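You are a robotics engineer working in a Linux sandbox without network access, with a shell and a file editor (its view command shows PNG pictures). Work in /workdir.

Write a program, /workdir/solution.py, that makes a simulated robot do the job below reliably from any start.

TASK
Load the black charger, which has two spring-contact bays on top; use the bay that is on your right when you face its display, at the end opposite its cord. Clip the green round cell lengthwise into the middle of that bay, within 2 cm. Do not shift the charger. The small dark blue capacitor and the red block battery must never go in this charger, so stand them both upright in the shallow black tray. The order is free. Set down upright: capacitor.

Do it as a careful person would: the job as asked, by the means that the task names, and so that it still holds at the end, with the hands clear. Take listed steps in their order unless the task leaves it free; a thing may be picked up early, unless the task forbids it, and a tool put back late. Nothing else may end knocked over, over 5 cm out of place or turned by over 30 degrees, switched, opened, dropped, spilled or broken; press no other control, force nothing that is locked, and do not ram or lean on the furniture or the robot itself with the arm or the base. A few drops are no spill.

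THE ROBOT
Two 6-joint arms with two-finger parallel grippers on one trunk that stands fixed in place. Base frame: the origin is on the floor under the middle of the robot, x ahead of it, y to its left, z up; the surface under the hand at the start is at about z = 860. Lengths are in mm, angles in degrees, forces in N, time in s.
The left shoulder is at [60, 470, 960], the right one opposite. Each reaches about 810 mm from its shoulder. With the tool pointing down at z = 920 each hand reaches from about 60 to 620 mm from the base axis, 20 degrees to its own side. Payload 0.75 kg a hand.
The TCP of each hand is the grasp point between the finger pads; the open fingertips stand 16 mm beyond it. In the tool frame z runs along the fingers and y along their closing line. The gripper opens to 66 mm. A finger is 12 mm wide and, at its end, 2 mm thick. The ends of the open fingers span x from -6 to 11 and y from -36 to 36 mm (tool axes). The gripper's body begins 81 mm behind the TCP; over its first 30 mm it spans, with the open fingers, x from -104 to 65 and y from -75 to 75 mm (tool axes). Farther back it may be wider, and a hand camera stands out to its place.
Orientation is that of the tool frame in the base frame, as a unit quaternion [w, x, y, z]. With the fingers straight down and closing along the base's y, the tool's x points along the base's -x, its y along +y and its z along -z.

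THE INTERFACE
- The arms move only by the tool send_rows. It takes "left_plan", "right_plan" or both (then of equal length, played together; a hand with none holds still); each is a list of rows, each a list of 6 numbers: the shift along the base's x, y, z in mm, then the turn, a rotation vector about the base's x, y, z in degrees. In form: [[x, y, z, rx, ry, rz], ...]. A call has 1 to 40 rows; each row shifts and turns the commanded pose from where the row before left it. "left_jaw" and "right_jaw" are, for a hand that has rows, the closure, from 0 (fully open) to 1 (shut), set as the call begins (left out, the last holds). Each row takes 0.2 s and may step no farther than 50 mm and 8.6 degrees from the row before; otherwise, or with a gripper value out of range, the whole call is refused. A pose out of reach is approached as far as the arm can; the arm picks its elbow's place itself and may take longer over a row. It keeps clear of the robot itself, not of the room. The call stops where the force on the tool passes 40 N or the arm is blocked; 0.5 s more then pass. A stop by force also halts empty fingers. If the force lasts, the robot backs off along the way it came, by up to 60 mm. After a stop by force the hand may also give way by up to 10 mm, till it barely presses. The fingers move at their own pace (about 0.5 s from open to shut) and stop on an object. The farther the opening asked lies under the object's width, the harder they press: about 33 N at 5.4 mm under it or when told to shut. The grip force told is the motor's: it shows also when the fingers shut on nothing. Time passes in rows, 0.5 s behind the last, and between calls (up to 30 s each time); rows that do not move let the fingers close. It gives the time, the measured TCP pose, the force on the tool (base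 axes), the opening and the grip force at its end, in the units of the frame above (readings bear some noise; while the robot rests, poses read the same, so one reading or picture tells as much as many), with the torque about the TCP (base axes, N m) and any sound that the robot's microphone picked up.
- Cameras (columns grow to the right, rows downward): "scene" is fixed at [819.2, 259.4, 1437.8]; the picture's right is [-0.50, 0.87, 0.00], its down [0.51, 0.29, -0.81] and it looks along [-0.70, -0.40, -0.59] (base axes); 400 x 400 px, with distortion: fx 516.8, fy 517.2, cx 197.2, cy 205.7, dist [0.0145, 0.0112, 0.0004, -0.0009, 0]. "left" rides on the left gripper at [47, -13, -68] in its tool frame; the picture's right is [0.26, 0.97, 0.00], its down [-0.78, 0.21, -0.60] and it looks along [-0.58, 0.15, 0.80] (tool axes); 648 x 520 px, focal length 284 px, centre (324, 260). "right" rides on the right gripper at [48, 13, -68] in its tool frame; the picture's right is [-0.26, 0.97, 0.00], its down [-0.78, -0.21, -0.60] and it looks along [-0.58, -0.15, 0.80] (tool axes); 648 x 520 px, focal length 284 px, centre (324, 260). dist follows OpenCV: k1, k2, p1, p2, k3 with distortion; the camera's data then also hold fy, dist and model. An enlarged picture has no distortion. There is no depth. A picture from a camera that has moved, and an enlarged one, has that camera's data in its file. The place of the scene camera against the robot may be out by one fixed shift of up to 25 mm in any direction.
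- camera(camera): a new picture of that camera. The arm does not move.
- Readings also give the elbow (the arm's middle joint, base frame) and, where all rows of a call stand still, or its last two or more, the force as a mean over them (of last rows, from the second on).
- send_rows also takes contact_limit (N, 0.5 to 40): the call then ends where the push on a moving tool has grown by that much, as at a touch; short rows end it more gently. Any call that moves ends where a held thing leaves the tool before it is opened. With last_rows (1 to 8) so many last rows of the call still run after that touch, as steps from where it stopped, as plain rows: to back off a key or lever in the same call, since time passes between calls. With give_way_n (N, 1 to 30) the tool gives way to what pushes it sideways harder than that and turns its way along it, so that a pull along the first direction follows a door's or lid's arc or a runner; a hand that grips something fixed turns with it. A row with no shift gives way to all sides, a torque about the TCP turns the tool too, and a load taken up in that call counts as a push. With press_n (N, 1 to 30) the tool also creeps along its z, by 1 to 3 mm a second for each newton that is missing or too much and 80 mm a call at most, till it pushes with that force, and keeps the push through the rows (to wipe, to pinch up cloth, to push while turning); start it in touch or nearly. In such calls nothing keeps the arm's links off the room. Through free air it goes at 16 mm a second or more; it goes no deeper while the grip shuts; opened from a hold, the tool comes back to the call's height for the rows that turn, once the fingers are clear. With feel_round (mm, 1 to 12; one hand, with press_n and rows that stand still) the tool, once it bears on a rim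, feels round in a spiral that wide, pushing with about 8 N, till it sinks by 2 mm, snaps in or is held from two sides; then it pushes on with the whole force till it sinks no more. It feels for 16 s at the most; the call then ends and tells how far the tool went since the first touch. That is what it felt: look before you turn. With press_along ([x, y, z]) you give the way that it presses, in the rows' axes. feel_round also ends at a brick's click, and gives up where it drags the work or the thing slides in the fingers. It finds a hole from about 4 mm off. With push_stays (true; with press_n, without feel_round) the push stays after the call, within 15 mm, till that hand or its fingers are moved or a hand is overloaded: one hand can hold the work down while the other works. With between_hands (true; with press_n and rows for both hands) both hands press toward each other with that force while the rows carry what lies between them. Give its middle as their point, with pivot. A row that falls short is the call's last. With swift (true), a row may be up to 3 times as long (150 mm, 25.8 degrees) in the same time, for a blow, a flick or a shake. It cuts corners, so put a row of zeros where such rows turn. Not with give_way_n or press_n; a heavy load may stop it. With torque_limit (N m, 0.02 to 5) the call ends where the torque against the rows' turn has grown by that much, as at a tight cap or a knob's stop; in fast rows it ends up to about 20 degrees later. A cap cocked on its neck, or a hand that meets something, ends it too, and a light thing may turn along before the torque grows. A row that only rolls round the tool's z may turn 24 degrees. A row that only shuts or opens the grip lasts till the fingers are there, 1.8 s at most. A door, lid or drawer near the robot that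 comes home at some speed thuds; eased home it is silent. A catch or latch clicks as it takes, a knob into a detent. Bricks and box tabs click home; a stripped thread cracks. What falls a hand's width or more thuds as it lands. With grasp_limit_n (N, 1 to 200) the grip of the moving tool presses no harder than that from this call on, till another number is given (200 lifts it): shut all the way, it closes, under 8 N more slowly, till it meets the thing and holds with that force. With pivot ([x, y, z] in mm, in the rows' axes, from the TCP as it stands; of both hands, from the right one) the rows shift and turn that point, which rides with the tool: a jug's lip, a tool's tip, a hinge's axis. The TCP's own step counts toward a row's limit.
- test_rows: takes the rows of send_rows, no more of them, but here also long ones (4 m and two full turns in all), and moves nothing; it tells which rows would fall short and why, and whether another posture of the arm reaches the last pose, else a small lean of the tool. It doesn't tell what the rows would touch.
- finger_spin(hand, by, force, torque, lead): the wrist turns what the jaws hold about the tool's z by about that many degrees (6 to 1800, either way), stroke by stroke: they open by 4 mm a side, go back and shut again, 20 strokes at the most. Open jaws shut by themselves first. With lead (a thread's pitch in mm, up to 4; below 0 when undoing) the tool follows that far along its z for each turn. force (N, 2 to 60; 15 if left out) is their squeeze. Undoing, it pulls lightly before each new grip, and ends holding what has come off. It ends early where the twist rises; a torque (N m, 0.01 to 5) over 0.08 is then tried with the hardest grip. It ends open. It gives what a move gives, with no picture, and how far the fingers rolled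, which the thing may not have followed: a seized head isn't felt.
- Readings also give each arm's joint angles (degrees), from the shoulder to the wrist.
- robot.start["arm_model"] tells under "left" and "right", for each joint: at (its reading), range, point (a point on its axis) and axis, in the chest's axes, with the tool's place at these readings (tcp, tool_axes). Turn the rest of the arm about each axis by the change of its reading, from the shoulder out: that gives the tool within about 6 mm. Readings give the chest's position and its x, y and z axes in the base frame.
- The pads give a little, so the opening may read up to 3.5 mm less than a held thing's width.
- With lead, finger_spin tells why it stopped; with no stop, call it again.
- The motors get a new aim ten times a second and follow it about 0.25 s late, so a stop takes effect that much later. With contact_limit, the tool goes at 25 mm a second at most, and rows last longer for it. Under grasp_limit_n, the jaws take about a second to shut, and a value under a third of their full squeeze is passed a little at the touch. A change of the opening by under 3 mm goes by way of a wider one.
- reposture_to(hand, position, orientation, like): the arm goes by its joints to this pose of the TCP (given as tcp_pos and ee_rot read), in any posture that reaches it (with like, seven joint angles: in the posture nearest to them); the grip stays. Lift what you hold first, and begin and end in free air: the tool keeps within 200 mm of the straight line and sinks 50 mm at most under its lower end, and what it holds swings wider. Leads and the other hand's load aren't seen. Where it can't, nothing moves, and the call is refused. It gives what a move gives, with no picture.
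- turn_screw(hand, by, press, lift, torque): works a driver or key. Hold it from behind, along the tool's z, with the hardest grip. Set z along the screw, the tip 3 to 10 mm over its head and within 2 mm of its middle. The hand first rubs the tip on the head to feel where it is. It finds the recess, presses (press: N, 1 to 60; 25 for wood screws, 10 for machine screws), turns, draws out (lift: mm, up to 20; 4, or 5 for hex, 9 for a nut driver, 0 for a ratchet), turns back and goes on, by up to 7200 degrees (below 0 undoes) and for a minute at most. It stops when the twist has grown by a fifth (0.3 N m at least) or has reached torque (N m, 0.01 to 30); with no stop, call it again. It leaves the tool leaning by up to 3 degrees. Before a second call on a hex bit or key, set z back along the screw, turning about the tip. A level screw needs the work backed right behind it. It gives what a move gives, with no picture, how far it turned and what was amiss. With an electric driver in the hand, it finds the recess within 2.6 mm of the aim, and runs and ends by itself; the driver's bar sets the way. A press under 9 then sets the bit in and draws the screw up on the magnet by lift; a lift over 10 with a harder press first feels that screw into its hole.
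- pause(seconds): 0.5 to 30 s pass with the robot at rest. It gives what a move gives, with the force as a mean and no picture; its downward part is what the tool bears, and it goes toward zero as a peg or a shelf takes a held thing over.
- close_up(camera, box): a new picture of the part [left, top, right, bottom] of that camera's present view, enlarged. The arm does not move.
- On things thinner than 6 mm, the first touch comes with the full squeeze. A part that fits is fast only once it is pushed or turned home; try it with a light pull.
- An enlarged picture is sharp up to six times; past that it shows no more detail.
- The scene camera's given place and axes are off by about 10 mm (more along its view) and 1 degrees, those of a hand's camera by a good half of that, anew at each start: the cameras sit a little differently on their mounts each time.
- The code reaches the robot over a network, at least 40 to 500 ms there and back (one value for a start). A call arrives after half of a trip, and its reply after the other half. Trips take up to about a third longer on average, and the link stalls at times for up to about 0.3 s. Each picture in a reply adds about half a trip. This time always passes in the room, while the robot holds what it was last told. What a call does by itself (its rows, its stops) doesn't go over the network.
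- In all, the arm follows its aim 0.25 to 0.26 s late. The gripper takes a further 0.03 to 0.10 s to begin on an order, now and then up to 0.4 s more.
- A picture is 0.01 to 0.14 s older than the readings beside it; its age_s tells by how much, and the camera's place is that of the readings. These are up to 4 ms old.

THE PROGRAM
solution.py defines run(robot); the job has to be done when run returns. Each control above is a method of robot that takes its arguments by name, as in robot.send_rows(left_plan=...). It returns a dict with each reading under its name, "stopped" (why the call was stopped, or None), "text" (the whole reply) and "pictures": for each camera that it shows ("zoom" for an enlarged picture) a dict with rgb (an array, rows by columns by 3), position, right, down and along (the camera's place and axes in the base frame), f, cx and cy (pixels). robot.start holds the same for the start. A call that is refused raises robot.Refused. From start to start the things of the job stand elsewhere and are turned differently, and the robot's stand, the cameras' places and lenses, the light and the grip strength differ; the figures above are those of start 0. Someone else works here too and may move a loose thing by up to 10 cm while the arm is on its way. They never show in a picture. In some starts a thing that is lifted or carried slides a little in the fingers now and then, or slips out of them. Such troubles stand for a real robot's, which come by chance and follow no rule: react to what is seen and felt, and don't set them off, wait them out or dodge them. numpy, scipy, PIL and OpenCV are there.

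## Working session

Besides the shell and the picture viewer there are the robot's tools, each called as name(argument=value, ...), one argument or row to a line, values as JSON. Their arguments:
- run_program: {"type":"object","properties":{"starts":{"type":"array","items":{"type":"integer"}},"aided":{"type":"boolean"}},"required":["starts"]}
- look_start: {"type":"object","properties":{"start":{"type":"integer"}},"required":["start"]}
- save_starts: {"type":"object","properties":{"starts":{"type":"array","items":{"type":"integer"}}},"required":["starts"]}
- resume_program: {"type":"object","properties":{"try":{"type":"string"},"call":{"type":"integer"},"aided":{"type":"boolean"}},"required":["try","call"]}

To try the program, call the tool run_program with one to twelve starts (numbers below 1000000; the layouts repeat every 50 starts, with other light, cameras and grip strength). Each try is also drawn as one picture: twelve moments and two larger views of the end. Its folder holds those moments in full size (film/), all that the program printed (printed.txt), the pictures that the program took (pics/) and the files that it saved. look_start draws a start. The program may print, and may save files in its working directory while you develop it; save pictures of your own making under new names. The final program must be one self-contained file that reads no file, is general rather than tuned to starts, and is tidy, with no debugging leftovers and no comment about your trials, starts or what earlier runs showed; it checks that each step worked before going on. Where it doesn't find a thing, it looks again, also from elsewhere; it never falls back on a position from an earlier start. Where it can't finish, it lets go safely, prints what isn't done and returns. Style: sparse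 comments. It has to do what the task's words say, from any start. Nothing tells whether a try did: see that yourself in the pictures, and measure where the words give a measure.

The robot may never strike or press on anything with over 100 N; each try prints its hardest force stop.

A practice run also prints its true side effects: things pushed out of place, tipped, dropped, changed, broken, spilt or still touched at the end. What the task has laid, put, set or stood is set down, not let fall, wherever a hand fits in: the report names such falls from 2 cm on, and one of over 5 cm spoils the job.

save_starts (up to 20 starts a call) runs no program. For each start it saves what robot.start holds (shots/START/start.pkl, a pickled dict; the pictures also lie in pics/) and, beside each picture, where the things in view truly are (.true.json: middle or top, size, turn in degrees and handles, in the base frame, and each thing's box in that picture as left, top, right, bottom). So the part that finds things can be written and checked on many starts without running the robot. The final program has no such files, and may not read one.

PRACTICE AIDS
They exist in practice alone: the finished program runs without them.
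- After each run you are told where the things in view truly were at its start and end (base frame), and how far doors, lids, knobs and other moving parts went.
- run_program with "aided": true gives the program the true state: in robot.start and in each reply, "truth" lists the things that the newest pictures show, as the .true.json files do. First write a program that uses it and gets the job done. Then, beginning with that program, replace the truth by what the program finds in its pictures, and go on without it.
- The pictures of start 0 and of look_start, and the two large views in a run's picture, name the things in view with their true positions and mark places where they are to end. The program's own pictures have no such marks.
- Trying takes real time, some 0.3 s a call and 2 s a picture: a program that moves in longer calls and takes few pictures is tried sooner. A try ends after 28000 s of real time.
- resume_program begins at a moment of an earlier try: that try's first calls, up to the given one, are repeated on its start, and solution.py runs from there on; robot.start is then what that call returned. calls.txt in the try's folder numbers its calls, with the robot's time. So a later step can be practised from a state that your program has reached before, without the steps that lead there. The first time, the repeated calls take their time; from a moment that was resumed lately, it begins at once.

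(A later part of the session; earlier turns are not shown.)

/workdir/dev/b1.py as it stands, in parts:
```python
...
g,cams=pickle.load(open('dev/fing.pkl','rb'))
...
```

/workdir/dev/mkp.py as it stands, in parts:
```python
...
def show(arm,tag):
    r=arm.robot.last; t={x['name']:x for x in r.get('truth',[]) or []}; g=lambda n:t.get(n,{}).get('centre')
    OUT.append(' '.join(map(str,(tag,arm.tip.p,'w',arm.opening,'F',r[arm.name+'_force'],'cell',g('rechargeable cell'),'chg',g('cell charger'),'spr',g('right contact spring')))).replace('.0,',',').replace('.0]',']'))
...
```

run_program(
  starts=[60001,60104,60207,60311,60415,60519,60624,60727,60831,60937,61043,61146],
  aided=false,
)

```text
start 60001: the program ran to its end; ended at 309 s after 269 calls; force stops 0; side effects: none; picture: runs/045_start60001/film.png
truly, at the start (base frame, mm): rechargeable cell middle [330.0, -137.0, 867.0], turned 0.0 degrees; right charger bay top [498.0, 50.0, 896.0], turned 0.0 degrees; capacitor middle [420.0, 139.0, 875.0], turned -126.0 degrees; antistatic tray top [430.0, -200.0, 863.0], turned 0.0 degrees; block battery middle [390.0, 232.0, 884.0], turned -89.0 degrees; antistatic tray middle [430.0, -200.0, 871.0], turned 0.0 degrees; cell charger middle [480.0, 50.0, 883.0], turned 0.0 degrees; cell charger cord middle [501.0, 202.0, 878.0]; cell charger plug middle [490.0, 300.0, 881.0], turned 0.0 degrees; antistatic brush middle [540.0, 220.0, 868.0], turned 0.0 degrees; cleaning cloth middle [368.0, 368.0, 861.0]; supply lead plug middle [588.0, 0.0, 863.0], turned -90.0 degrees; four-port controller board middle [626.0, -324.0, 882.0], turned -90.0 degrees; fan push switch middle [680.0, -291.0, 903.0], slid to -0.0 (shut 0.0, open 3.0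); blue audio board middle [585.0, 282.0, 865.0], turned -98.0 degrees; supply lead middle [666.0, 99.0, 863.0]
truly, at the end (base frame, mm): rechargeable cell middle [497.0, 50.0, 903.0], turned 1.0 degrees; right charger bay top [498.0, 50.0, 896.0], turned 0.0 degrees; capacitor middle [462.0, -199.0, 879.0], turned -163.0 degrees; antistatic tray top [430.0, -200.0, 863.0], turned 0.0 degrees; block battery middle [400.0, -199.0, 888.0], turned -88.0 degrees; cleaning cloth middle [368.0, 368.0, 861.0]; cell charger plug middle [490.0, 300.0, 881.0], turned 0.0 degrees; antistatic tray middle [430.0, -200.0, 871.0], turned 0.0 degrees; cell charger cord middle [501.0, 202.0, 878.0]; antistatic brush middle [540.0, 220.0, 868.0], turned 0.0 degrees; four-port controller board middle [626.0, -324.0, 882.0], turned -90.0 degrees; card loader board middle [640.0, -463.0, 882.0], turned -88.0 degrees; cell charger middle [480.0, 50.0, 883.0], turned 0.0 degrees; left contact spring middle [463.0, 24.0, 903.0], slid to -0.0 (shut 0.0, open 3.0); disc hub middle [670.0, -453.0, 919.0], turned to -0.0 degrees (shut 0.0, open 360.0); ultrasonic bath power switch middle [667.0, 374.0, 891.0], turned to -12.0 degrees (shut -12.0, open 12.0)
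truly, parts that move: fan push switch slides from 0 (shut) to 3 (open) mm: -0 at the start, -0 to -0 on the way, -0 at the end; ultrasonic bath power switch turns from -12 (shut) to 12 (open) degrees: -12 at the start, -12 to -12 on the way, -12 at the end; left contact spring slides from 0 (shut) to 3 (open) mm: -0 at the start, -0 to -0 on the way, -0 at the end; right contact spring slides from 0 (shut) to 3 (open) mm: -0 at the start, -0 to 1.1 on the way, 1.1 at the end; disc hub turns from 0 (shut) to 360 (open) degrees: -0 at the start, -0 to -0 on the way, -0 at the end; voltage dial turns from 0 (shut) to 240 (open) degrees: 0 at the start, 0 to 0 on the way, 0 at the end; reset lever turns from 0 (shut) to 22 (open) degrees: -0 at the start, -0 to -0 on the way, -0 at the end; bench supply power switch turns from -12 (shut) to 12 (open) degrees: -12 at the start, -12 to -12 on the way, -12 at the end
Done: the battery in the tray
Done: the capacitor in the tray
Done: the cell in the charger

start 60104: the program ran to its end; ended at 423 s after 360 calls; force stops 0; side effects: none; picture: runs/045_start60104/film.png
truly, at the start (base frame, mm): rechargeable cell middle [345.0, -18.0, 867.0], turned 0.0 degrees; right charger bay top [498.0, 50.0, 896.0], turned 0.0 degrees; capacitor middle [424.0, 177.0, 875.0], turned -88.0 degrees; antistatic tray top [430.0, -200.0, 863.0], turned 0.0 degrees; block battery middle [383.0, 264.0, 884.0], turned 74.0 degrees; antistatic tray middle [430.0, -200.0, 871.0], turned 0.0 degrees; cell charger middle [480.0, 50.0, 883.0], turned 0.0 degrees; cell charger cord middle [501.0, 202.0, 878.0]; cell charger plug middle [490.0, 300.0, 881.0], turned 0.0 degrees; cleaning cloth middle [368.0,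 368.0, 861.0]; antistatic brush middle [540.0, 220.0, 868.0], turned 0.0 degrees; supply lead plug middle [588.0, 0.0, 863.0], turned -90.0 degrees; four-port controller board middle [626.0, -324.0, 882.0], turned -90.0 degrees; blue audio board middle [585.0, 282.0, 865.0], turned -98.0 degrees; fan push switch middle [680.0, -291.0, 903.0], slid to -0.0 (shut 0.0, open 3.0); printed fan bracket middle [700.0, -301.0, 890.0], turned -94.0 degrees
truly, at the end (base frame, mm): rechargeable cell middle [499.0, 48.0, 903.0], turned -1.0 degrees; right charger bay top [499.0, 47.0, 896.0], turned -1.0 degrees; capacitor middle [463.0, -199.0, 879.0], turned -89.0 degrees; antistatic tray top [430.0, -200.0, 863.0], turned 0.0 degrees; block battery middle [398.0, -200.0, 888.0], turned 90.0 degrees; cleaning cloth middle [368.0, 368.0, 861.0]; antistatic tray middle [430.0, -200.0, 871.0], turned 0.0 degrees; cell charger cord middle [502.0, 201.0, 877.0]; antistatic brush middle [540.0, 220.0, 868.0], turned 0.0 degrees; blue audio board middle [585.0, 282.0, 865.0], turned -98.0 degrees; four-port controller board middle [626.0, -324.0, 882.0], turned -90.0 degrees; reset lever middle [620.0, -271.0, 894.0], turned to -0.0 degrees (shut 0.0, open 22.0); card loader board middle [640.0, -463.0, 882.0], turned -88.0 degrees; cell charger middle [481.0, 48.0, 883.0], turned -1.0 degrees; disc hub middle [670.0, -453.0, 919.0], turned to -0.0 degrees (shut 0.0, open 360.0); left contact spring middle [463.0, 23.0, 903.0], slid to -0.0 (shut 0.0, open 3.0)
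truly, parts that move: fan push switch slides from 0 (shut) to 3 (open) mm: -0 at the start, -0 to -0 on the way, -0 at the end; ultrasonic bath power switch turns from -12 (shut) to 12 (open) degrees: -12 at the start, -12 to -12 on the way, -12 at the end; left contact spring slides from 0 (shut) to 3 (open) mm: -0 at the start, -0 to -0 on the way, -0 at the end; right contact spring slides from 0 (shut) to 3 (open) mm: -0 at the start, -0 to 1.1 on the way, 1.1 at the end; disc hub turns from 0 (shut) to 360 (open) degrees: -0 at the start, -0 to -0 on the way, -0 at the end; bath start button slides from 0 (shut) to 2 (open) mm: -0 at the start, -0 to -0 on the way, -0 at the end; output button slides from 0 (shut) to 2 (open) mm: -0 at the start, -0 to -0 on the way, -0 at the end; bench supply power switch turns from -12 (shut) to 12 (open) degrees: -12 at the start, -12 to -12 on the way, -12 at the end
Done: the battery in the tray
Done: the capacitor in the tray
Done: the cell in the charger

start 60207: the program ran to its end; ended at 265 s after 276 calls; force stops 0; side effects: none; picture: runs/045_start60207/film.png
truly, at the start (base frame, mm): rechargeable cell middle [371.0, 0.0, 867.0], turned 0.0 degrees; right charger bay top [448.0, 100.0, 896.0], turned 0.0 degrees; capacitor middle [365.0, 222.0, 875.0], turned 58.0 degrees; antistatic tray top [380.0, -150.0, 863.0], turned 0.0 degrees; block battery middle [311.0, 251.0, 884.0], turned 145.0 degrees; cell charger middle [430.0, 100.0, 883.0], turned 0.0 degrees; antistatic tray middle [380.0, -150.0, 871.0], turned 0.0 degrees; cell charger cord middle [451.0, 252.0, 878.0]; antistatic brush middle [490.0, 270.0, 868.0], turned 0.0 degrees; cell charger plug middle [440.0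, 350.0, 881.0], turned 0.0 degrees; supply lead plug middle [538.0, 50.0, 863.0], turned -90.0 degrees; cleaning cloth middle [318.0, 418.0, 861.0]; blue audio board middle [535.0, 332.0, 865.0], turned -98.0 degrees; supply lead middle [616.0, 149.0, 863.0]; four-port controller board middle [576.0, -274.0, 882.0], turned -90.0 degrees; fan push switch middle [630.0, -241.0, 903.0], slid to -0.0 (shut 0.0, open 3.0)
truly, at the end (base frame, mm): rechargeable cell middle [447.0, 100.0, 903.0], turned 0.0 degrees; right charger bay top [449.0, 100.0, 896.0], turned 0.0 degrees; capacitor middle [413.0, -148.0, 879.0], turned 54.0 degrees; antistatic tray top [380.0, -150.0, 863.0], turned 0.0 degrees; block battery middle [345.0, -151.0, 888.0], turned 0.0 degrees; cleaning cloth middle [318.0, 418.0, 861.0]; cell charger plug middle [440.0, 350.0, 881.0], turned 0.0 degrees; cell charger cord middle [451.0, 252.0, 878.0]; antistatic brush middle [490.0, 270.0, 868.0], turned 0.0 degrees; antistatic tray middle [380.0, -150.0, 871.0], turned 0.0 degrees; lab beaker middle [525.0, 490.0, 907.0], turned -90.0 degrees; blue audio board middle [535.0, 332.0, 865.0], turned -98.0 degrees; cell charger middle [431.0, 100.0, 883.0], turned 0.0 degrees; left contact spring middle [414.0, 74.0, 903.0], slid to -0.0 (shut 0.0, open 3.0); four-port controller board middle [576.0, -274.0, 882.0], turned -90.0 degrees; card loader board middle [590.0, -413.0, 882.0], turned -88.0 degrees
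truly, parts that move: fan push switch slides from 0 (shut) to 3 (open) mm: -0 at the start, -0 to -0 on the way, -0 at the end; ultrasonic bath power switch turns from -12 (shut) to 12 (open) degrees: -12 at the start, -12 to -12 on the way, -12 at the end; left contact spring slides from 0 (shut) to 3 (open) mm: -0 at the start, -0 to -0 on the way, -0 at the end; right contact spring slides from 0 (shut) to 3 (open) mm: -0 at the start, -0 to 1.2 on the way, 1.1 at the end; disc hub turns from 0 (shut) to 360 (open) degrees: -0 at the start, -0 to -0 on the way, -0 at the end; reset lever turns from 0 (shut) to 22 (open) degrees: -0 at the start, -0 to -0 on the way, -0 at the end; fan rotor turns from 0 (shut) to 360 (open) degrees: 0 at the start, 0 to 0 on the way, 0 at the end; bath start button slides from 0 (shut) to 2 (open) mm: -0 at the start, -0 to -0 on the way, -0 at the end
Done: the battery in the tray
Done: the capacitor in the tray
Done: the cell in the charger

start 60311: the program ran to its end; ended at 267 s after 259 calls; force stops 0; side effects: none; picture: runs/045_start60311/film.png
truly, at the start (base frame, mm): rechargeable cell middle [455.0, -101.0, 867.0], turned 0.0 degrees; right charger bay top [448.0, 0.0, 896.0], turned 0.0 degrees; capacitor middle [293.0, 85.0, 875.0], turned -87.0 degrees; antistatic tray top [380.0, -250.0, 863.0], turned 0.0 degrees; block battery middle [305.0, 155.0, 884.0], turned -147.0 degrees; antistatic tray middle [380.0, -250.0, 871.0], turned 0.0 degrees; cell charger middle [430.0, 0.0, 883.0], turned 0.0 degrees; cell charger cord middle [451.0, 152.0, 878.0]; cell charger plug middle [440.0, 250.0, 881.0], turned 0.0 degrees; antistatic brush middle [490.0, 170.0, 868.0], turned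 0.0 degrees; cleaning cloth middle [318.0, 318.0, 861.0]; supply lead plug middle [538.0, -50.0, 863.0], turned -90.0 degrees; blue audio board middle [535.0, 232.0, 865.0], turned -98.0 degrees; four-port controller board middle [576.0, -374.0, 882.0], turned -90.0 degrees; fan push switch middle [630.0, -341.0, 903.0], slid to -0.0 (shut 0.0, open 3.0); supply lead middle [616.0, 49.0, 863.0]
truly, at the end (base frame, mm): rechargeable cell middle [444.0, 1.0, 903.0], turned 0.0 degrees; right charger bay top [446.0, 1.0, 896.0], turned 0.0 degrees; capacitor middle [413.0, -252.0, 879.0], turned -149.0 degrees; antistatic tray top [380.0, -250.0, 863.0], turned 0.0 degrees; block battery middle [351.0, -251.0, 888.0], turned -89.0 degrees; cleaning cloth middle [318.0, 318.0, 861.0]; antistatic tray middle [380.0, -250.0, 871.0], turned 0.0 degrees; cell charger plug middle [440.0, 250.0, 881.0], turned 0.0 degrees; lab beaker middle [525.0, 390.0, 907.0], turned -90.0 degrees; jug of flux cleaner middle [505.0, 500.0, 923.0], turned 0.0 degrees; cell charger cord middle [451.0, 152.0, 878.0]; four-port controller board middle [576.0, -374.0, 882.0], turned -90.0 degrees; antistatic brush middle [490.0, 170.0, 868.0], turned 0.0 degrees; blue audio board middle [535.0, 232.0, 865.0], turned -98.0 degrees; card loader board middle [590.0, -513.0, 882.0], turned -88.0 degrees; fan push switch middle [630.0, -341.0, 903.0], slid to -0.0 (shut 0.0, open 3.0)
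truly, parts that move: fan push switch slides from 0 (shut) to 3 (open) mm: -0 at the start, -0 to -0 on the way, -0 at the end; bath start button slides from 0 (shut) to 2 (open) mm: -0 at the start, -0 to -0 on the way, -0 at the end; ultrasonic bath power switch turns from -12 (shut) to 12 (open) degrees: -12 at the start, -12 to -12 on the way, -12 at the end; left contact spring slides from 0 (shut) to 3 (open) mm: -0 at the start, -0 to -0 on the way, -0 at the end; right contact spring slides from 0 (shut) to 3 (open) mm: -0 at the start, -0 to 1.5 on the way, 1.2 at the end; disc hub turns from 0 (shut) to 360 (open) degrees: -0 at the start, -0 to -0 on the way, -0 at the end; fan rotor turns from 0 (shut) to 360 (open) degrees: 0 at the start, 0 to 0 on the way, 0 at the end; reset lever turns from 0 (shut) to 22 (open) degrees: -0 at the start, -0 to -0 on the way, -0 at the end
Done: the battery in the tray
Done: the capacitor in the tray
Done: the cell in the charger

start 60415: the program ran to its end; ended at 263 s after 270 calls; force stops 0; side effects: none; picture: runs/045_start60415/film.png
truly, at the start (base frame, mm): rechargeable cell middle [321.0, -70.0, 867.0], turned 0.0 degrees; right charger bay top [498.0, 0.0, 896.0], turned 0.0 degrees; capacitor middle [429.0, 101.0, 875.0], turned 2.0 degrees; antistatic tray top [430.0, -250.0, 863.0], turned 0.0 degrees; block battery middle [339.0, 179.0, 884.0], turned -104.0 degrees; antistatic tray middle [430.0, -250.0, 871.0], turned 0.0 degrees; left contact spring middle [463.0, -25.0, 903.0], slid to -0.0 (shut 0.0, open 3.0); cell charger middle [480.0, 0.0, 883.0], turned 0.0 degrees; right contact spring middle [498.0, -25.0, 903.0], slid to -0.0 (shut 0.0, open 3.0);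 cell charger cord middle [501.0, 152.0, 878.0]; cleaning cloth middle [368.0, 318.0, 861.0]; cell charger plug middle [490.0, 250.0, 881.0], turned 0.0 degrees; four-port controller board middle [626.0, -374.0, 882.0], turned -90.0 degrees; antistatic brush middle [540.0, 170.0, 868.0], turned 0.0 degrees; fan push switch middle [680.0, -341.0, 903.0], slid to -0.0 (shut 0.0, open 3.0); supply lead plug middle [588.0, -50.0, 863.0], turned -90.0 degrees
truly, at the end (base frame, mm): rechargeable cell middle [495.0, 2.0, 903.0], turned 1.0 degrees; right charger bay top [496.0, 2.0, 896.0], turned 0.0 degrees; capacitor middle [477.0, -250.0, 879.0], turned 5.0 degrees; antistatic tray top [430.0, -250.0, 863.0], turned 0.0 degrees; block battery middle [401.0, -250.0, 888.0], turned -104.0 degrees; cleaning cloth middle [368.0, 318.0, 861.0]; antistatic tray middle [430.0, -250.0, 871.0], turned 0.0 degrees; cell charger cord middle [500.0, 153.0, 878.0]; antistatic brush middle [540.0, 171.0, 868.0], turned -1.0 degrees; four-port controller board middle [626.0, -374.0, 882.0], turned -90.0 degrees; left contact spring middle [461.0, -24.0, 903.0], slid to -0.0 (shut 0.0, open 3.0); card loader board middle [640.0, -513.0, 882.0], turned -88.0 degrees
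truly, parts that move: left contact spring slides from 0 (shut) to 3 (open) mm: -0 at the start, -0 to -0 on the way, -0 at the end; right contact spring slides from 0 (shut) to 3 (open) mm: -0 at the start, -0 to 1.2 on the way, 1.1 at the end; fan push switch slides from 0 (shut) to 3 (open) mm: -0 at the start, -0 to -0 on the way, -0 at the end; bath start button slides from 0 (shut) to 2 (open) mm: -0 at the start, -0 to -0 on the way, -0 at the end; ultrasonic bath power switch turns from -12 (shut) to 12 (open) degrees: -12 at the start, -12 to -12 on the way, -12 at the end; output button slides from 0 (shut) to 2 (open) mm: -0 at the start, -0 to -0 on the way, -0 at the end; disc hub turns from 0 (shut) to 360 (open) degrees: -0 at the start, -0 to -0 on the way, -0 at the end; voltage dial turns from 0 (shut) to 240 (open) degrees: 0 at the start, 0 to 0 on the way, 0 at the end
Done: the battery in the tray
Done: the capacitor in the tray
Done: the cell in the charger

start 60519: the program ran to its end; ended at 329 s after 234 calls; force stops 0; side effects: none; picture: runs/045_start60519/film.png
truly, at the start (base frame, mm): rechargeable cell middle [318.0, 4.0, 867.0], turned 0.0 degrees; right charger bay top [498.0, 100.0, 896.0], turned 0.0 degrees; capacitor middle [447.0, 179.0, 875.0], turned -178.0 degrees; antistatic tray top [430.0, -150.0, 863.0], turned 0.0 degrees; block battery middle [339.0, 277.0, 884.0], turned 117.0 degrees; antistatic tray middle [430.0, -150.0, 871.0], turned 0.0 degrees; cell charger middle [480.0, 100.0, 883.0], turned 0.0 degrees; cell charger cord middle [501.0, 252.0, 878.0]; cell charger plug middle [490.0, 350.0, 881.0], turned 0.0 degrees; cleaning cloth middle [368.0, 418.0, 861.0]; antistatic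 brush middle [540.0, 270.0, 868.0], turned 0.0 degrees; supply lead plug middle [588.0, 50.0, 863.0], turned -90.0 degrees; blue audio board middle [585.0, 332.0, 865.0], turned -98.0 degrees; four-port controller board middle [626.0, -274.0, 882.0], turned -90.0 degrees; supply lead middle [666.0, 149.0, 863.0]
truly, at the end (base frame, mm): rechargeable cell middle [496.0, 101.0, 903.0], turned 0.0 degrees; right charger bay top [498.0, 101.0, 896.0], turned 0.0 degrees; capacitor middle [476.0, -151.0, 879.0], turned -171.0 degrees; antistatic tray top [430.0, -150.0, 863.0], turned 0.0 degrees; block battery middle [402.0, -151.0, 888.0], turned -163.0 degrees; cleaning cloth middle [368.0, 418.0, 861.0]; cell charger plug middle [490.0, 350.0, 881.0], turned 0.0 degrees; cell charger cord middle [501.0, 252.0, 878.0]; antistatic tray middle [430.0, -150.0, 871.0], turned 0.0 degrees; antistatic brush middle [540.0, 270.0, 868.0], turned 0.0 degrees; blue audio board middle [585.0, 332.0, 865.0], turned -98.0 degrees; cell charger middle [480.0, 100.0, 883.0], turned 0.0 degrees; left contact spring middle [463.0, 75.0, 903.0], slid to -0.0 (shut 0.0, open 3.0); four-port controller board middle [626.0, -274.0, 882.0], turned -90.0 degrees; right contact spring middle [498.0, 74.0, 903.0], slid to 1.1 (shut 0.0, open 3.0); card loader board middle [640.0, -413.0, 882.0], turned -88.0 degrees
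truly, parts that move: ultrasonic bath power switch turns from -12 (shut) to 12 (open) degrees: -12 at the start, -12 to -12 on the way, -12 at the end; voltage dial turns from 0 (shut) to 240 (open) degrees: 0 at the start, 0 to 0 on the way, 0 at the end; left contact spring slides from 0 (shut) to 3 (open) mm: -0 at the start, -0 to -0 on the way, -0 at the end; right contact spring slides from 0 (shut) to 3 (open) mm: -0 at the start, -0 to 1.8 on the way, 1.1 at the end; fan push switch slides from 0 (shut) to 3 (open) mm: -0 at the start, -0 to -0 on the way, -0 at the end; disc hub turns from 0 (shut) to 360 (open) degrees: -0 at the start, -0 to -0 on the way, -0 at the end; bath start button slides from 0 (shut) to 2 (open) mm: -0 at the start, -0 to -0 on the way, -0 at the end; output button slides from 0 (shut) to 2 (open) mm: -0 at the start, -0 to -0 on the way, -0 at the end
Done: the battery in the tray
Done: the capacitor in the tray
Done: the cell in the charger

start 60624: the program ran to its end; ended at 355 s after 290 calls; force stops 0; side effects: none; picture: runs/045_start60624/film.png
truly, at the start (base frame, mm): rechargeable cell middle [311.0, 73.0, 867.0], turned 0.0 degrees; right charger bay top [448.0, 100.0, 896.0], turned 0.0 degrees; capacitor middle [420.0, 209.0, 875.0], turned 143.0 degrees; antistatic tray top [380.0, -150.0, 863.0], turned 0.0 degrees; block battery middle [298.0, 304.0, 884.0], turned -21.0 degrees; cell charger cord middle [452.0, 253.0, 877.0]; cell charger plug middle [440.0, 350.0, 881.0], turned 0.0 degrees; left contact spring middle [413.0, 75.0, 903.0], slid to -0.0 (shut 0.0, open 3.0); cell charger middle [430.0, 100.0, 883.0], turned 0.0 degrees; antistatic tray middle [380.0, -150.0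, 871.0], turned 0.0 degrees; antistatic brush middle [490.0, 270.0, 868.0], turned 0.0 degrees; cleaning cloth middle [318.0, 418.0, 861.0]; blue audio board middle [535.0, 332.0, 865.0], turned -98.0 degrees; supply lead plug middle [538.0, 50.0, 863.0], turned -90.0 degrees; supply lead middle [616.0, 149.0, 863.0]; lab beaker middle [525.0, 490.0, 907.0], turned -90.0 degrees
truly, at the end (base frame, mm): rechargeable cell middle [447.0, 101.0, 903.0], turned 0.0 degrees; right charger bay top [448.0, 101.0, 896.0], turned 0.0 degrees; capacitor middle [411.0, -150.0, 879.0], turned 137.0 degrees; antistatic tray top [380.0, -150.0, 863.0], turned 0.0 degrees; block battery middle [348.0, -149.0, 888.0], turned -1.0 degrees; cleaning cloth middle [318.0, 418.0, 861.0]; cell charger plug middle [440.0, 350.0, 881.0], turned 0.0 degrees; cell charger cord middle [452.0, 253.0, 877.0]; antistatic brush middle [490.0, 270.0, 868.0], turned 0.0 degrees; antistatic tray middle [380.0, -150.0, 871.0], turned 0.0 degrees; lab beaker middle [525.0, 490.0, 907.0], turned -90.0 degrees; blue audio board middle [535.0, 332.0, 865.0], turned -98.0 degrees; cell charger middle [430.0, 100.0, 883.0], turned 0.0 degrees; left contact spring middle [413.0, 75.0, 903.0], slid to -0.0 (shut 0.0, open 3.0); four-port controller board middle [576.0, -274.0, 882.0], turned -90.0 degrees; card loader board middle [590.0, -413.0, 882.0], turned -88.0 degrees
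truly, parts that move: left contact spring slides from 0 (shut) to 3 (open) mm: -0 at the start, -0 to -0 on the way, -0 at the end; voltage dial turns from 0 (shut) to 240 (open) degrees: 0 at the start, 0 to 0 on the way, 0 at the end; right contact spring slides from 0 (shut) to 3 (open) mm: -0 at the start, -0 to 1.2 on the way, 1.1 at the end; disc hub turns from 0 (shut) to 360 (open) degrees: -0 at the start, -0 to -0 on the way, -0 at the end; fan push switch slides from 0 (shut) to 3 (open) mm: -0 at the start, -0 to -0 on the way, -0 at the end; ultrasonic bath power switch turns from -12 (shut) to 12 (open) degrees: -12 at the start, -12 to -12 on the way, -12 at the end; reset lever turns from 0 (shut) to 22 (open) degrees: -0 at the start, -0 to -0 on the way, -0 at the end
Done: the battery in the tray
Done: the capacitor in the tray
Done: the cell in the charger

start 60727: the program ran to its end; ended at 267 s after 257 calls; force stops 0; side effects: none; picture: runs/045_start60727/film.png
truly, at the start (base frame, mm): rechargeable cell middle [452.0, -97.0, 867.0], turned 0.0 degrees; right charger bay top [448.0, 50.0, 896.0], turned 0.0 degrees; capacitor middle [240.0, 160.0, 875.0], turned -130.0 degrees; antistatic tray top [380.0, -200.0, 863.0], turned 0.0 degrees; block battery middle [298.0, 256.0, 884.0], turned 72.0 degrees; cell charger cord middle [451.0, 202.0, 878.0]; cell charger middle [430.0, 50.0, 883.0], turned 0.0 degrees; cell charger plug middle [440.0, 300.0, 881.0], turned 0.0 degrees; antistatic brush middle [490.0, 220.0, 868.0], turned 0.0 degrees; antistatic tray middle [380.0, -200.0, 871.0], turned 0.0 degrees; cleaning cloth middle [318.0, 368.0, 861.0]; blue audio board middle [535.0, 282.0, 865.0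], turned -98.0 degrees; supply lead plug middle [538.0, 0.0, 863.0], turned -90.0 degrees; supply lead middle [616.0, 99.0, 863.0]; lab beaker middle [525.0, 440.0, 907.0], turned -90.0 degrees; ultrasonic bath power switch middle [617.0, 374.0, 891.0], turned to -12.0 degrees (shut -12.0, open 12.0)
truly, at the end (base frame, mm): rechargeable cell middle [449.0, 51.0, 903.0], turned 0.0 degrees; right charger bay top [448.0, 50.0, 896.0], turned 0.0 degrees; capacitor middle [411.0, -198.0, 879.0], turned -110.0 degrees; antistatic tray top [380.0, -200.0, 863.0], turned 0.0 degrees; block battery middle [349.0, -199.0, 888.0], turned 90.0 degrees; cleaning cloth middle [318.0, 368.0, 861.0]; cell charger plug middle [440.0, 300.0, 881.0], turned 0.0 degrees; antistatic tray middle [380.0, -200.0, 871.0], turned 0.0 degrees; cell charger cord middle [451.0, 202.0, 878.0]; lab beaker middle [525.0, 440.0, 907.0], turned -90.0 degrees; antistatic brush middle [490.0, 220.0, 868.0], turned 0.0 degrees; four-port controller board middle [576.0, -324.0, 882.0], turned -90.0 degrees; card loader board middle [590.0, -463.0, 882.0], turned -88.0 degrees; disc hub middle [620.0, -453.0, 919.0], turned to -0.0 degrees (shut 0.0, open 360.0); ultrasonic bath power switch middle [617.0, 374.0, 891.0], turned to -12.0 degrees (shut -12.0, open 12.0); bath start button middle [620.0, 422.0, 892.0], slid to -0.0 (shut 0.0, open 2.0)
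truly, parts that move: ultrasonic bath power switch turns from -12 (shut) to 12 (open) degrees: -12 at the start, -12 to -12 on the way, -12 at the end; voltage dial turns from 0 (shut) to 240 (open) degrees: 0 at the start, 0 to 0 on the way, 0 at the end; left contact spring slides from 0 (shut) to 3 (open) mm: -0 at the start, -0 to -0 on the way, -0 at the end; right contact spring slides from 0 (shut) to 3 (open) mm: -0 at the start, -0 to 1.2 on the way, 1.1 at the end; disc hub turns from 0 (shut) to 360 (open) degrees: -0 at the start, -0 to -0 on the way, -0 at the end; fan push switch slides from 0 (shut) to 3 (open) mm: -0 at the start, -0 to -0 on the way, -0 at the end; fan rotor turns from 0 (shut) to 360 (open) degrees: 0 at the start, 0 to 0 on the way, 0 at the end; bath start button slides from 0 (shut) to 2 (open) mm: -0 at the start, -0 to -0 on the way, -0 at the end
Done: the battery in the tray
Done: the capacitor in the tray
Done: the cell in the charger

start 60831: the program ran to its end; ended at 295 s after 248 calls; force stops 0; side effects: none; picture: runs/045_start60831/film.png
truly, at the start (base frame, mm): rechargeable cell middle [318.0, -82.0, 867.0], turned 0.0 degrees; right charger bay top [448.0, 50.0, 896.0], turned 0.0 degrees; capacitor middle [256.0, 101.0, 875.0], turned 108.0 degrees; antistatic tray top [380.0, -200.0, 863.0], turned 0.0 degrees; block battery middle [380.0, 218.0, 884.0], turned 102.0 degrees; antistatic tray middle [380.0, -200.0, 871.0], turned 0.0 degrees; left contact spring middle [413.0, 25.0, 903.0], slid to -0.0 (shut 0.0, open 3.0); cell charger cord middle [451.0, 202.0, 878.0]; cell charger middle [430.0, 50.0, 883.0], turned 0.0 degrees; cell charger plug middle [440.0, 300.0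, 881.0], turned 0.0 degrees; antistatic brush middle [490.0, 220.0, 868.0], turned 0.0 degrees; cleaning cloth middle [318.0, 368.0, 861.0]; blue audio board middle [535.0, 282.0, 865.0], turned -98.0 degrees; supply lead plug middle [538.0, 0.0, 863.0], turned -90.0 degrees; four-port controller board middle [576.0, -324.0, 882.0], turned -90.0 degrees; supply lead middle [616.0, 99.0, 863.0]
truly, at the end (base frame, mm): rechargeable cell middle [446.0, 53.0, 903.0], turned 1.0 degrees; right charger bay top [447.0, 52.0, 896.0], turned 1.0 degrees; capacitor middle [412.0, -198.0, 879.0], turned 97.0 degrees; antistatic tray top [381.0, -199.0, 863.0], turned 0.0 degrees; block battery middle [350.0, -199.0, 888.0], turned 90.0 degrees; cleaning cloth middle [318.0, 368.0, 861.0]; cell charger plug middle [440.0, 300.0, 881.0], turned 0.0 degrees; antistatic tray middle [381.0, -199.0, 871.0], turned 0.0 degrees; lab beaker middle [525.0, 440.0, 907.0], turned -90.0 degrees; cell charger cord middle [451.0, 203.0, 878.0]; antistatic brush middle [490.0, 221.0, 868.0], turned -1.0 degrees; blue audio board middle [535.0, 282.0, 865.0], turned -98.0 degrees; four-port controller board middle [576.0, -324.0, 882.0], turned -90.0 degrees; card loader board middle [590.0, -463.0, 882.0], turned -88.0 degrees; disc hub middle [620.0, -453.0, 919.0], turned to -0.0 degrees (shut 0.0, open 360.0); cell charger middle [430.0, 52.0, 883.0], turned 1.0 degrees
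truly, parts that move: left contact spring slides from 0 (shut) to 3 (open) mm: -0 at the start, -0 to -0 on the way, -0 at the end; ultrasonic bath power switch turns from -12 (shut) to 12 (open) degrees: -12 at the start, -12 to -12 on the way, -12 at the end; right contact spring slides from 0 (shut) to 3 (open) mm: -0 at the start, -0 to 1.2 on the way, 1.1 at the end; disc hub turns from 0 (shut) to 360 (open) degrees: -0 at the start, -0 to -0 on the way, -0 at the end; fan push switch slides from 0 (shut) to 3 (open) mm: -0 at the start, -0 to -0 on the way, -0 at the end; bath start button slides from 0 (shut) to 2 (open) mm: -0 at the start, -0 to -0 on the way, -0 at the end; reset lever turns from 0 (shut) to 22 (open) degrees: -0 at the start, -0 to -0 on the way, -0 at the end; voltage dial turns from 0 (shut) to 240 (open) degrees: 0 at the start, 0 to 0 on the way, 0 at the end
Done: the battery in the tray
Done: the capacitor in the tray
Done: the cell in the charger

start 60937: the program ran to its end; ended at 348 s after 239 calls; force stops 0; side effects: none; picture: runs/045_start60937/film.png
truly, at the start (base frame, mm): rechargeable cell middle [309.0, -51.0, 867.0], turned 0.0 degrees; right charger bay top [448.0, 100.0, 896.0], turned 0.0 degrees; capacitor middle [306.0, 128.0, 875.0], turned 16.0 degrees; antistatic tray top [380.0, -150.0, 863.0], turned 0.0 degrees; block battery middle [384.0, 284.0, 884.0], turned -136.0 degrees; antistatic tray middle [380.0, -150.0, 871.0], turned 0.0 degrees; cell charger cord middle [451.0, 252.0, 878.0]; left contact spring middle [413.0, 75.0, 903.0], slid to -0.0 (shut 0.0, open 3.0); cell charger middle [430.0, 100.0, 883.0], turned 0.0 degrees; cell charger plug middle [440.0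, 350.0, 881.0], turned 0.0 degrees; antistatic brush middle [490.0, 270.0, 868.0], turned 0.0 degrees; cleaning cloth middle [318.0, 418.0, 861.0]; blue audio board middle [535.0, 332.0, 865.0], turned -98.0 degrees; supply lead plug middle [538.0, 50.0, 863.0], turned -90.0 degrees; four-port controller board middle [576.0, -274.0, 882.0], turned -90.0 degrees; supply lead middle [616.0, 149.0, 863.0]
truly, at the end (base frame, mm): rechargeable cell middle [447.0, 102.0, 903.0], turned 1.0 degrees; right charger bay top [447.0, 102.0, 896.0], turned 1.0 degrees; capacitor middle [410.0, -150.0, 879.0], turned 47.0 degrees; antistatic tray top [380.0, -150.0, 863.0], turned 0.0 degrees; block battery middle [346.0, -153.0, 888.0], turned 119.0 degrees; cleaning cloth middle [318.0, 418.0, 861.0]; cell charger plug middle [440.0, 350.0, 881.0], turned 0.0 degrees; cell charger cord middle [451.0, 253.0, 878.0]; antistatic brush middle [490.0, 271.0, 868.0], turned -1.0 degrees; antistatic tray middle [380.0, -150.0, 871.0], turned 0.0 degrees; lab beaker middle [525.0, 490.0, 907.0], turned -90.0 degrees; blue audio board middle [535.0, 332.0, 865.0], turned -98.0 degrees; cell charger middle [430.0, 102.0, 883.0], turned 1.0 degrees; left contact spring middle [413.0, 76.0, 903.0], slid to -0.0 (shut 0.0, open 3.0); four-port controller board middle [576.0, -274.0, 882.0], turned -90.0 degrees; card loader board middle [590.0, -413.0, 882.0], turned -88.0 degrees
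truly, parts that move: left contact spring slides from 0 (shut) to 3 (open) mm: -0 at the start, -0 to -0 on the way, -0 at the end; right contact spring slides from 0 (shut) to 3 (open) mm: -0 at the start, -0 to 1.1 on the way, 1.1 at the end; disc hub turns from 0 (shut) to 360 (open) degrees: -0 at the start, -0 to -0 on the way, -0 at the end; fan push switch slides from 0 (shut) to 3 (open) mm: -0 at the start, -0 to -0 on the way, -0 at the end; reset lever turns from 0 (shut) to 22 (open) degrees: -0 at the start, -0 to -0 on the way, -0 at the end; bath start button slides from 0 (shut) to 2 (open) mm: -0 at the start, -0 to -0 on the way, -0 at the end; ultrasonic bath power switch turns from -12 (shut) to 12 (open) degrees: -12 at the start, -12 to -12 on the way, -12 at the end; fan rotor turns from 0 (shut) to 360 (open) degrees: 0 at the start, 0 to 0 on the way, 0 at the end
Done: the battery in the tray
Done: the capacitor in the tray
Done: the cell in the charger

start 61043: the program ran to its end; ended at 461 s after 322 calls; force stops 0; side effects: none; picture: runs/045_start61043/film.png
truly, at the start (base frame, mm): rechargeable cell middle [424.0, -56.0, 867.0], turned 0.0 degrees; right charger bay top [448.0, 50.0, 896.0], turned 0.0 degrees; capacitor middle [328.0, 166.0, 875.0], turned 85.0 degrees; antistatic tray top [380.0, -200.0, 863.0], turned 0.0 degrees; block battery middle [347.0, 246.0, 884.0], turned -41.0 degrees; antistatic tray middle [380.0, -200.0, 871.0], turned 0.0 degrees; cell charger cord middle [451.0, 202.0, 878.0]; left contact spring middle [413.0, 25.0, 903.0], slid to -0.0 (shut 0.0, open 3.0); cell charger middle [430.0, 50.0, 883.0], turned 0.0 degrees; cell charger plug middle [440.0, 300.0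, 881.0], turned 0.0 degrees; antistatic brush middle [490.0, 220.0, 868.0], turned 0.0 degrees; cleaning cloth middle [318.0, 368.0, 861.0]; blue audio board middle [535.0, 282.0, 865.0], turned -98.0 degrees; supply lead plug middle [538.0, 0.0, 863.0], turned -90.0 degrees; four-port controller board middle [576.0, -324.0, 882.0], turned -90.0 degrees; supply lead middle [616.0, 99.0, 863.0]
truly, at the end (base frame, mm): rechargeable cell middle [447.0, 51.0, 903.0], turned 0.0 degrees; right charger bay top [447.0, 50.0, 896.0], turned 0.0 degrees; capacitor middle [333.0, -201.0, 879.0], turned 93.0 degrees; antistatic tray top [380.0, -199.0, 863.0], turned 0.0 degrees; block battery middle [414.0, -200.0, 888.0], turned -47.0 degrees; cleaning cloth middle [318.0, 368.0, 861.0]; cell charger plug middle [440.0, 300.0, 881.0], turned 0.0 degrees; antistatic tray middle [380.0, -199.0, 871.0], turned 0.0 degrees; cell charger cord middle [451.0, 202.0, 878.0]; lab beaker middle [525.0, 440.0, 907.0], turned -90.0 degrees; antistatic brush middle [490.0, 220.0, 868.0], turned 0.0 degrees; blue audio board middle [535.0, 282.0, 865.0], turned -98.0 degrees; four-port controller board middle [576.0, -324.0, 882.0], turned -90.0 degrees; card loader board middle [590.0, -463.0, 882.0], turned -88.0 degrees; ultrasonic bath power switch middle [617.0, 374.0, 891.0], turned to -12.0 degrees (shut -12.0, open 12.0); disc hub middle [620.0, -453.0, 919.0], turned to -0.0 degrees (shut 0.0, open 360.0)
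truly, parts that move: left contact spring slides from 0 (shut) to 3 (open) mm: -0 at the start, -0 to -0 on the way, -0 at the end; ultrasonic bath power switch turns from -12 (shut) to 12 (open) degrees: -12 at the start, -12 to -12 on the way, -12 at the end; fan push switch slides from 0 (shut) to 3 (open) mm: -0 at the start, -0 to -0 on the way, -0 at the end; right contact spring slides from 0 (shut) to 3 (open) mm: -0 at the start, -0 to 1.2 on the way, 1.2 at the end; disc hub turns from 0 (shut) to 360 (open) degrees: -0 at the start, -0 to -0 on the way, -0 at the end; bath start button slides from 0 (shut) to 2 (open) mm: -0 at the start, -0 to -0 on the way, -0 at the end; reset lever turns from 0 (shut) to 22 (open) degrees: -0 at the start, -0 to -0 on the way, -0 at the end; voltage dial turns from 0 (shut) to 240 (open) degrees: 0 at the start, 0 to 0 on the way, 0 at the end
the right hand was stopped: stopped in row 15 (right hand): the held thing left the tool; the commanded pose is now the measured one
Done: the battery in the tray
Done: the capacitor in the tray
Done: the cell in the charger

start 61146: the program ran to its end; ended at 321 s after 269 calls; force stops 0; side effects: none; picture: runs/045_start61146/film.png
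truly, at the start (base frame, mm): rechargeable cell middle [337.0, -1.0, 867.0], turned 0.0 degrees; right charger bay top [498.0, 50.0, 896.0], turned 0.0 degrees; capacitor middle [476.0, 138.0, 875.0], turned -61.0 degrees; antistatic tray top [430.0, -200.0, 863.0], turned 0.0 degrees; block battery middle [331.0, 210.0, 884.0], turned -82.0 degrees; antistatic tray middle [430.0, -200.0, 871.0], turned 0.0 degrees; cell charger middle [480.0, 50.0, 883.0], turned 0.0 degrees; cell charger cord middle [505.0, 203.0, 877.0]; cell charger plug middle [490.0, 300.0, 881.0], turned 0.0 degrees; cleaning cloth middle [368.0, 368.0, 861.0]; antistatic brush middle [540.0, 220.0, 868.0], turned 0.0 degrees; supply lead plug middle [588.0, 0.0, 863.0], turned -90.0 degrees; blue audio board middle [585.0, 282.0, 865.0], turned -98.0 degrees; four-port controller board middle [626.0, -324.0, 882.0], turned -90.0 degrees; supply lead middle [666.0, 99.0, 863.0]; fan push switch middle [680.0, -291.0, 903.0], slid to -0.0 (shut 0.0, open 3.0)
truly, at the end (base frame, mm): rechargeable cell middle [500.0, 50.0, 903.0], turned 0.0 degrees; right charger bay top [498.0, 49.0, 896.0], turned 0.0 degrees; capacitor middle [463.0, -200.0, 879.0], turned -76.0 degrees; antistatic tray top [430.0, -200.0, 863.0], turned 0.0 degrees; block battery middle [400.0, -201.0, 888.0], turned -89.0 degrees; cleaning cloth middle [368.0, 368.0, 861.0]; cell charger plug middle [490.0, 300.0, 881.0], turned 0.0 degrees; antistatic tray middle [430.0, -200.0, 871.0], turned 0.0 degrees; cell charger cord middle [505.0, 203.0, 877.0]; antistatic brush middle [540.0, 220.0, 868.0], turned 0.0 degrees; four-port controller board middle [626.0, -324.0, 882.0], turned -90.0 degrees; card loader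 board middle [640.0, -463.0, 882.0], turned -88.0 degrees; cell charger middle [481.0, 49.0, 883.0], turned 0.0 degrees; left contact spring middle [463.0, 24.0, 903.0], slid to -0.0 (shut 0.0, open 3.0); disc hub middle [670.0, -453.0, 919.0], turned to -0.0 degrees (shut 0.0, open 360.0)
truly, parts that move: fan push switch slides from 0 (shut) to 3 (open) mm: -0 at the start, -0 to -0 on the way, -0 at the end; ultrasonic bath power switch turns from -12 (shut) to 12 (open) degrees: -12 at the start, -12 to -12 on the way, -12 at the end; bath start button slides from 0 (shut) to 2 (open) mm: -0 at the start, -0 to -0 on the way, -0 at the end; left contact spring slides from 0 (shut) to 3 (open) mm: -0 at the start, -0 to -0 on the way, -0 at the end; right contact spring slides from 0 (shut) to 3 (open) mm: -0 at the start, -0 to 1.2 on the way, 1.2 at the end; disc hub turns from 0 (shut) to 360 (open) degrees: -0 at the start, -0 to -0 on the way, -0 at the end; voltage dial turns from 0 (shut) to 240 (open) degrees: 0 at the start, 0 to 0 on the way, 0 at the end; output button slides from 0 (shut) to 2 (open) mm: -0 at the start, -0 to -0 on the way, -0 at the end
Done: the battery in the tray
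Done: the capacitor in the tray
Done: the cell in the charger
```

```bash
cd /workdir && python3 - <<'E'
import cv2, numpy as np, glob, json
fs=sorted(glob.glob('runs/045_start60104/pics/*_zoom.png'))
keep=[]
for f in fs:
    n=int(f.split('/')[-1][:3])
    if n<185: continue
    im=cv2.imread(f).astype(int); g=(im[...,1]>im[...,2]+25)&(im[...,1]>im[...,0]+15)
    if g.mean()>0.012: keep.append(f)
keep=keep[::max(1,len(keep)//20+ (len(keep)%20>0))][:20]
ims=[]
for f in keep:
    im=cv2.resize(cv2.imread(f),(324,260)); im=np.uint8(255*(im/255)**0.7)
    cv2.putText(im,f.split('/')[-1][:3],(5,22),0,0.7,(0,255,255),2); ims.append(im)
while len(ims)%5: ims.append(np.zeros_like(ims[0]))
cv2.imwrite('pics/show.png',np.vstack([np.hstack(ims[i:i+5]) for i in range(0,len(ims),5)]))
E
```

```text
(no output)
```

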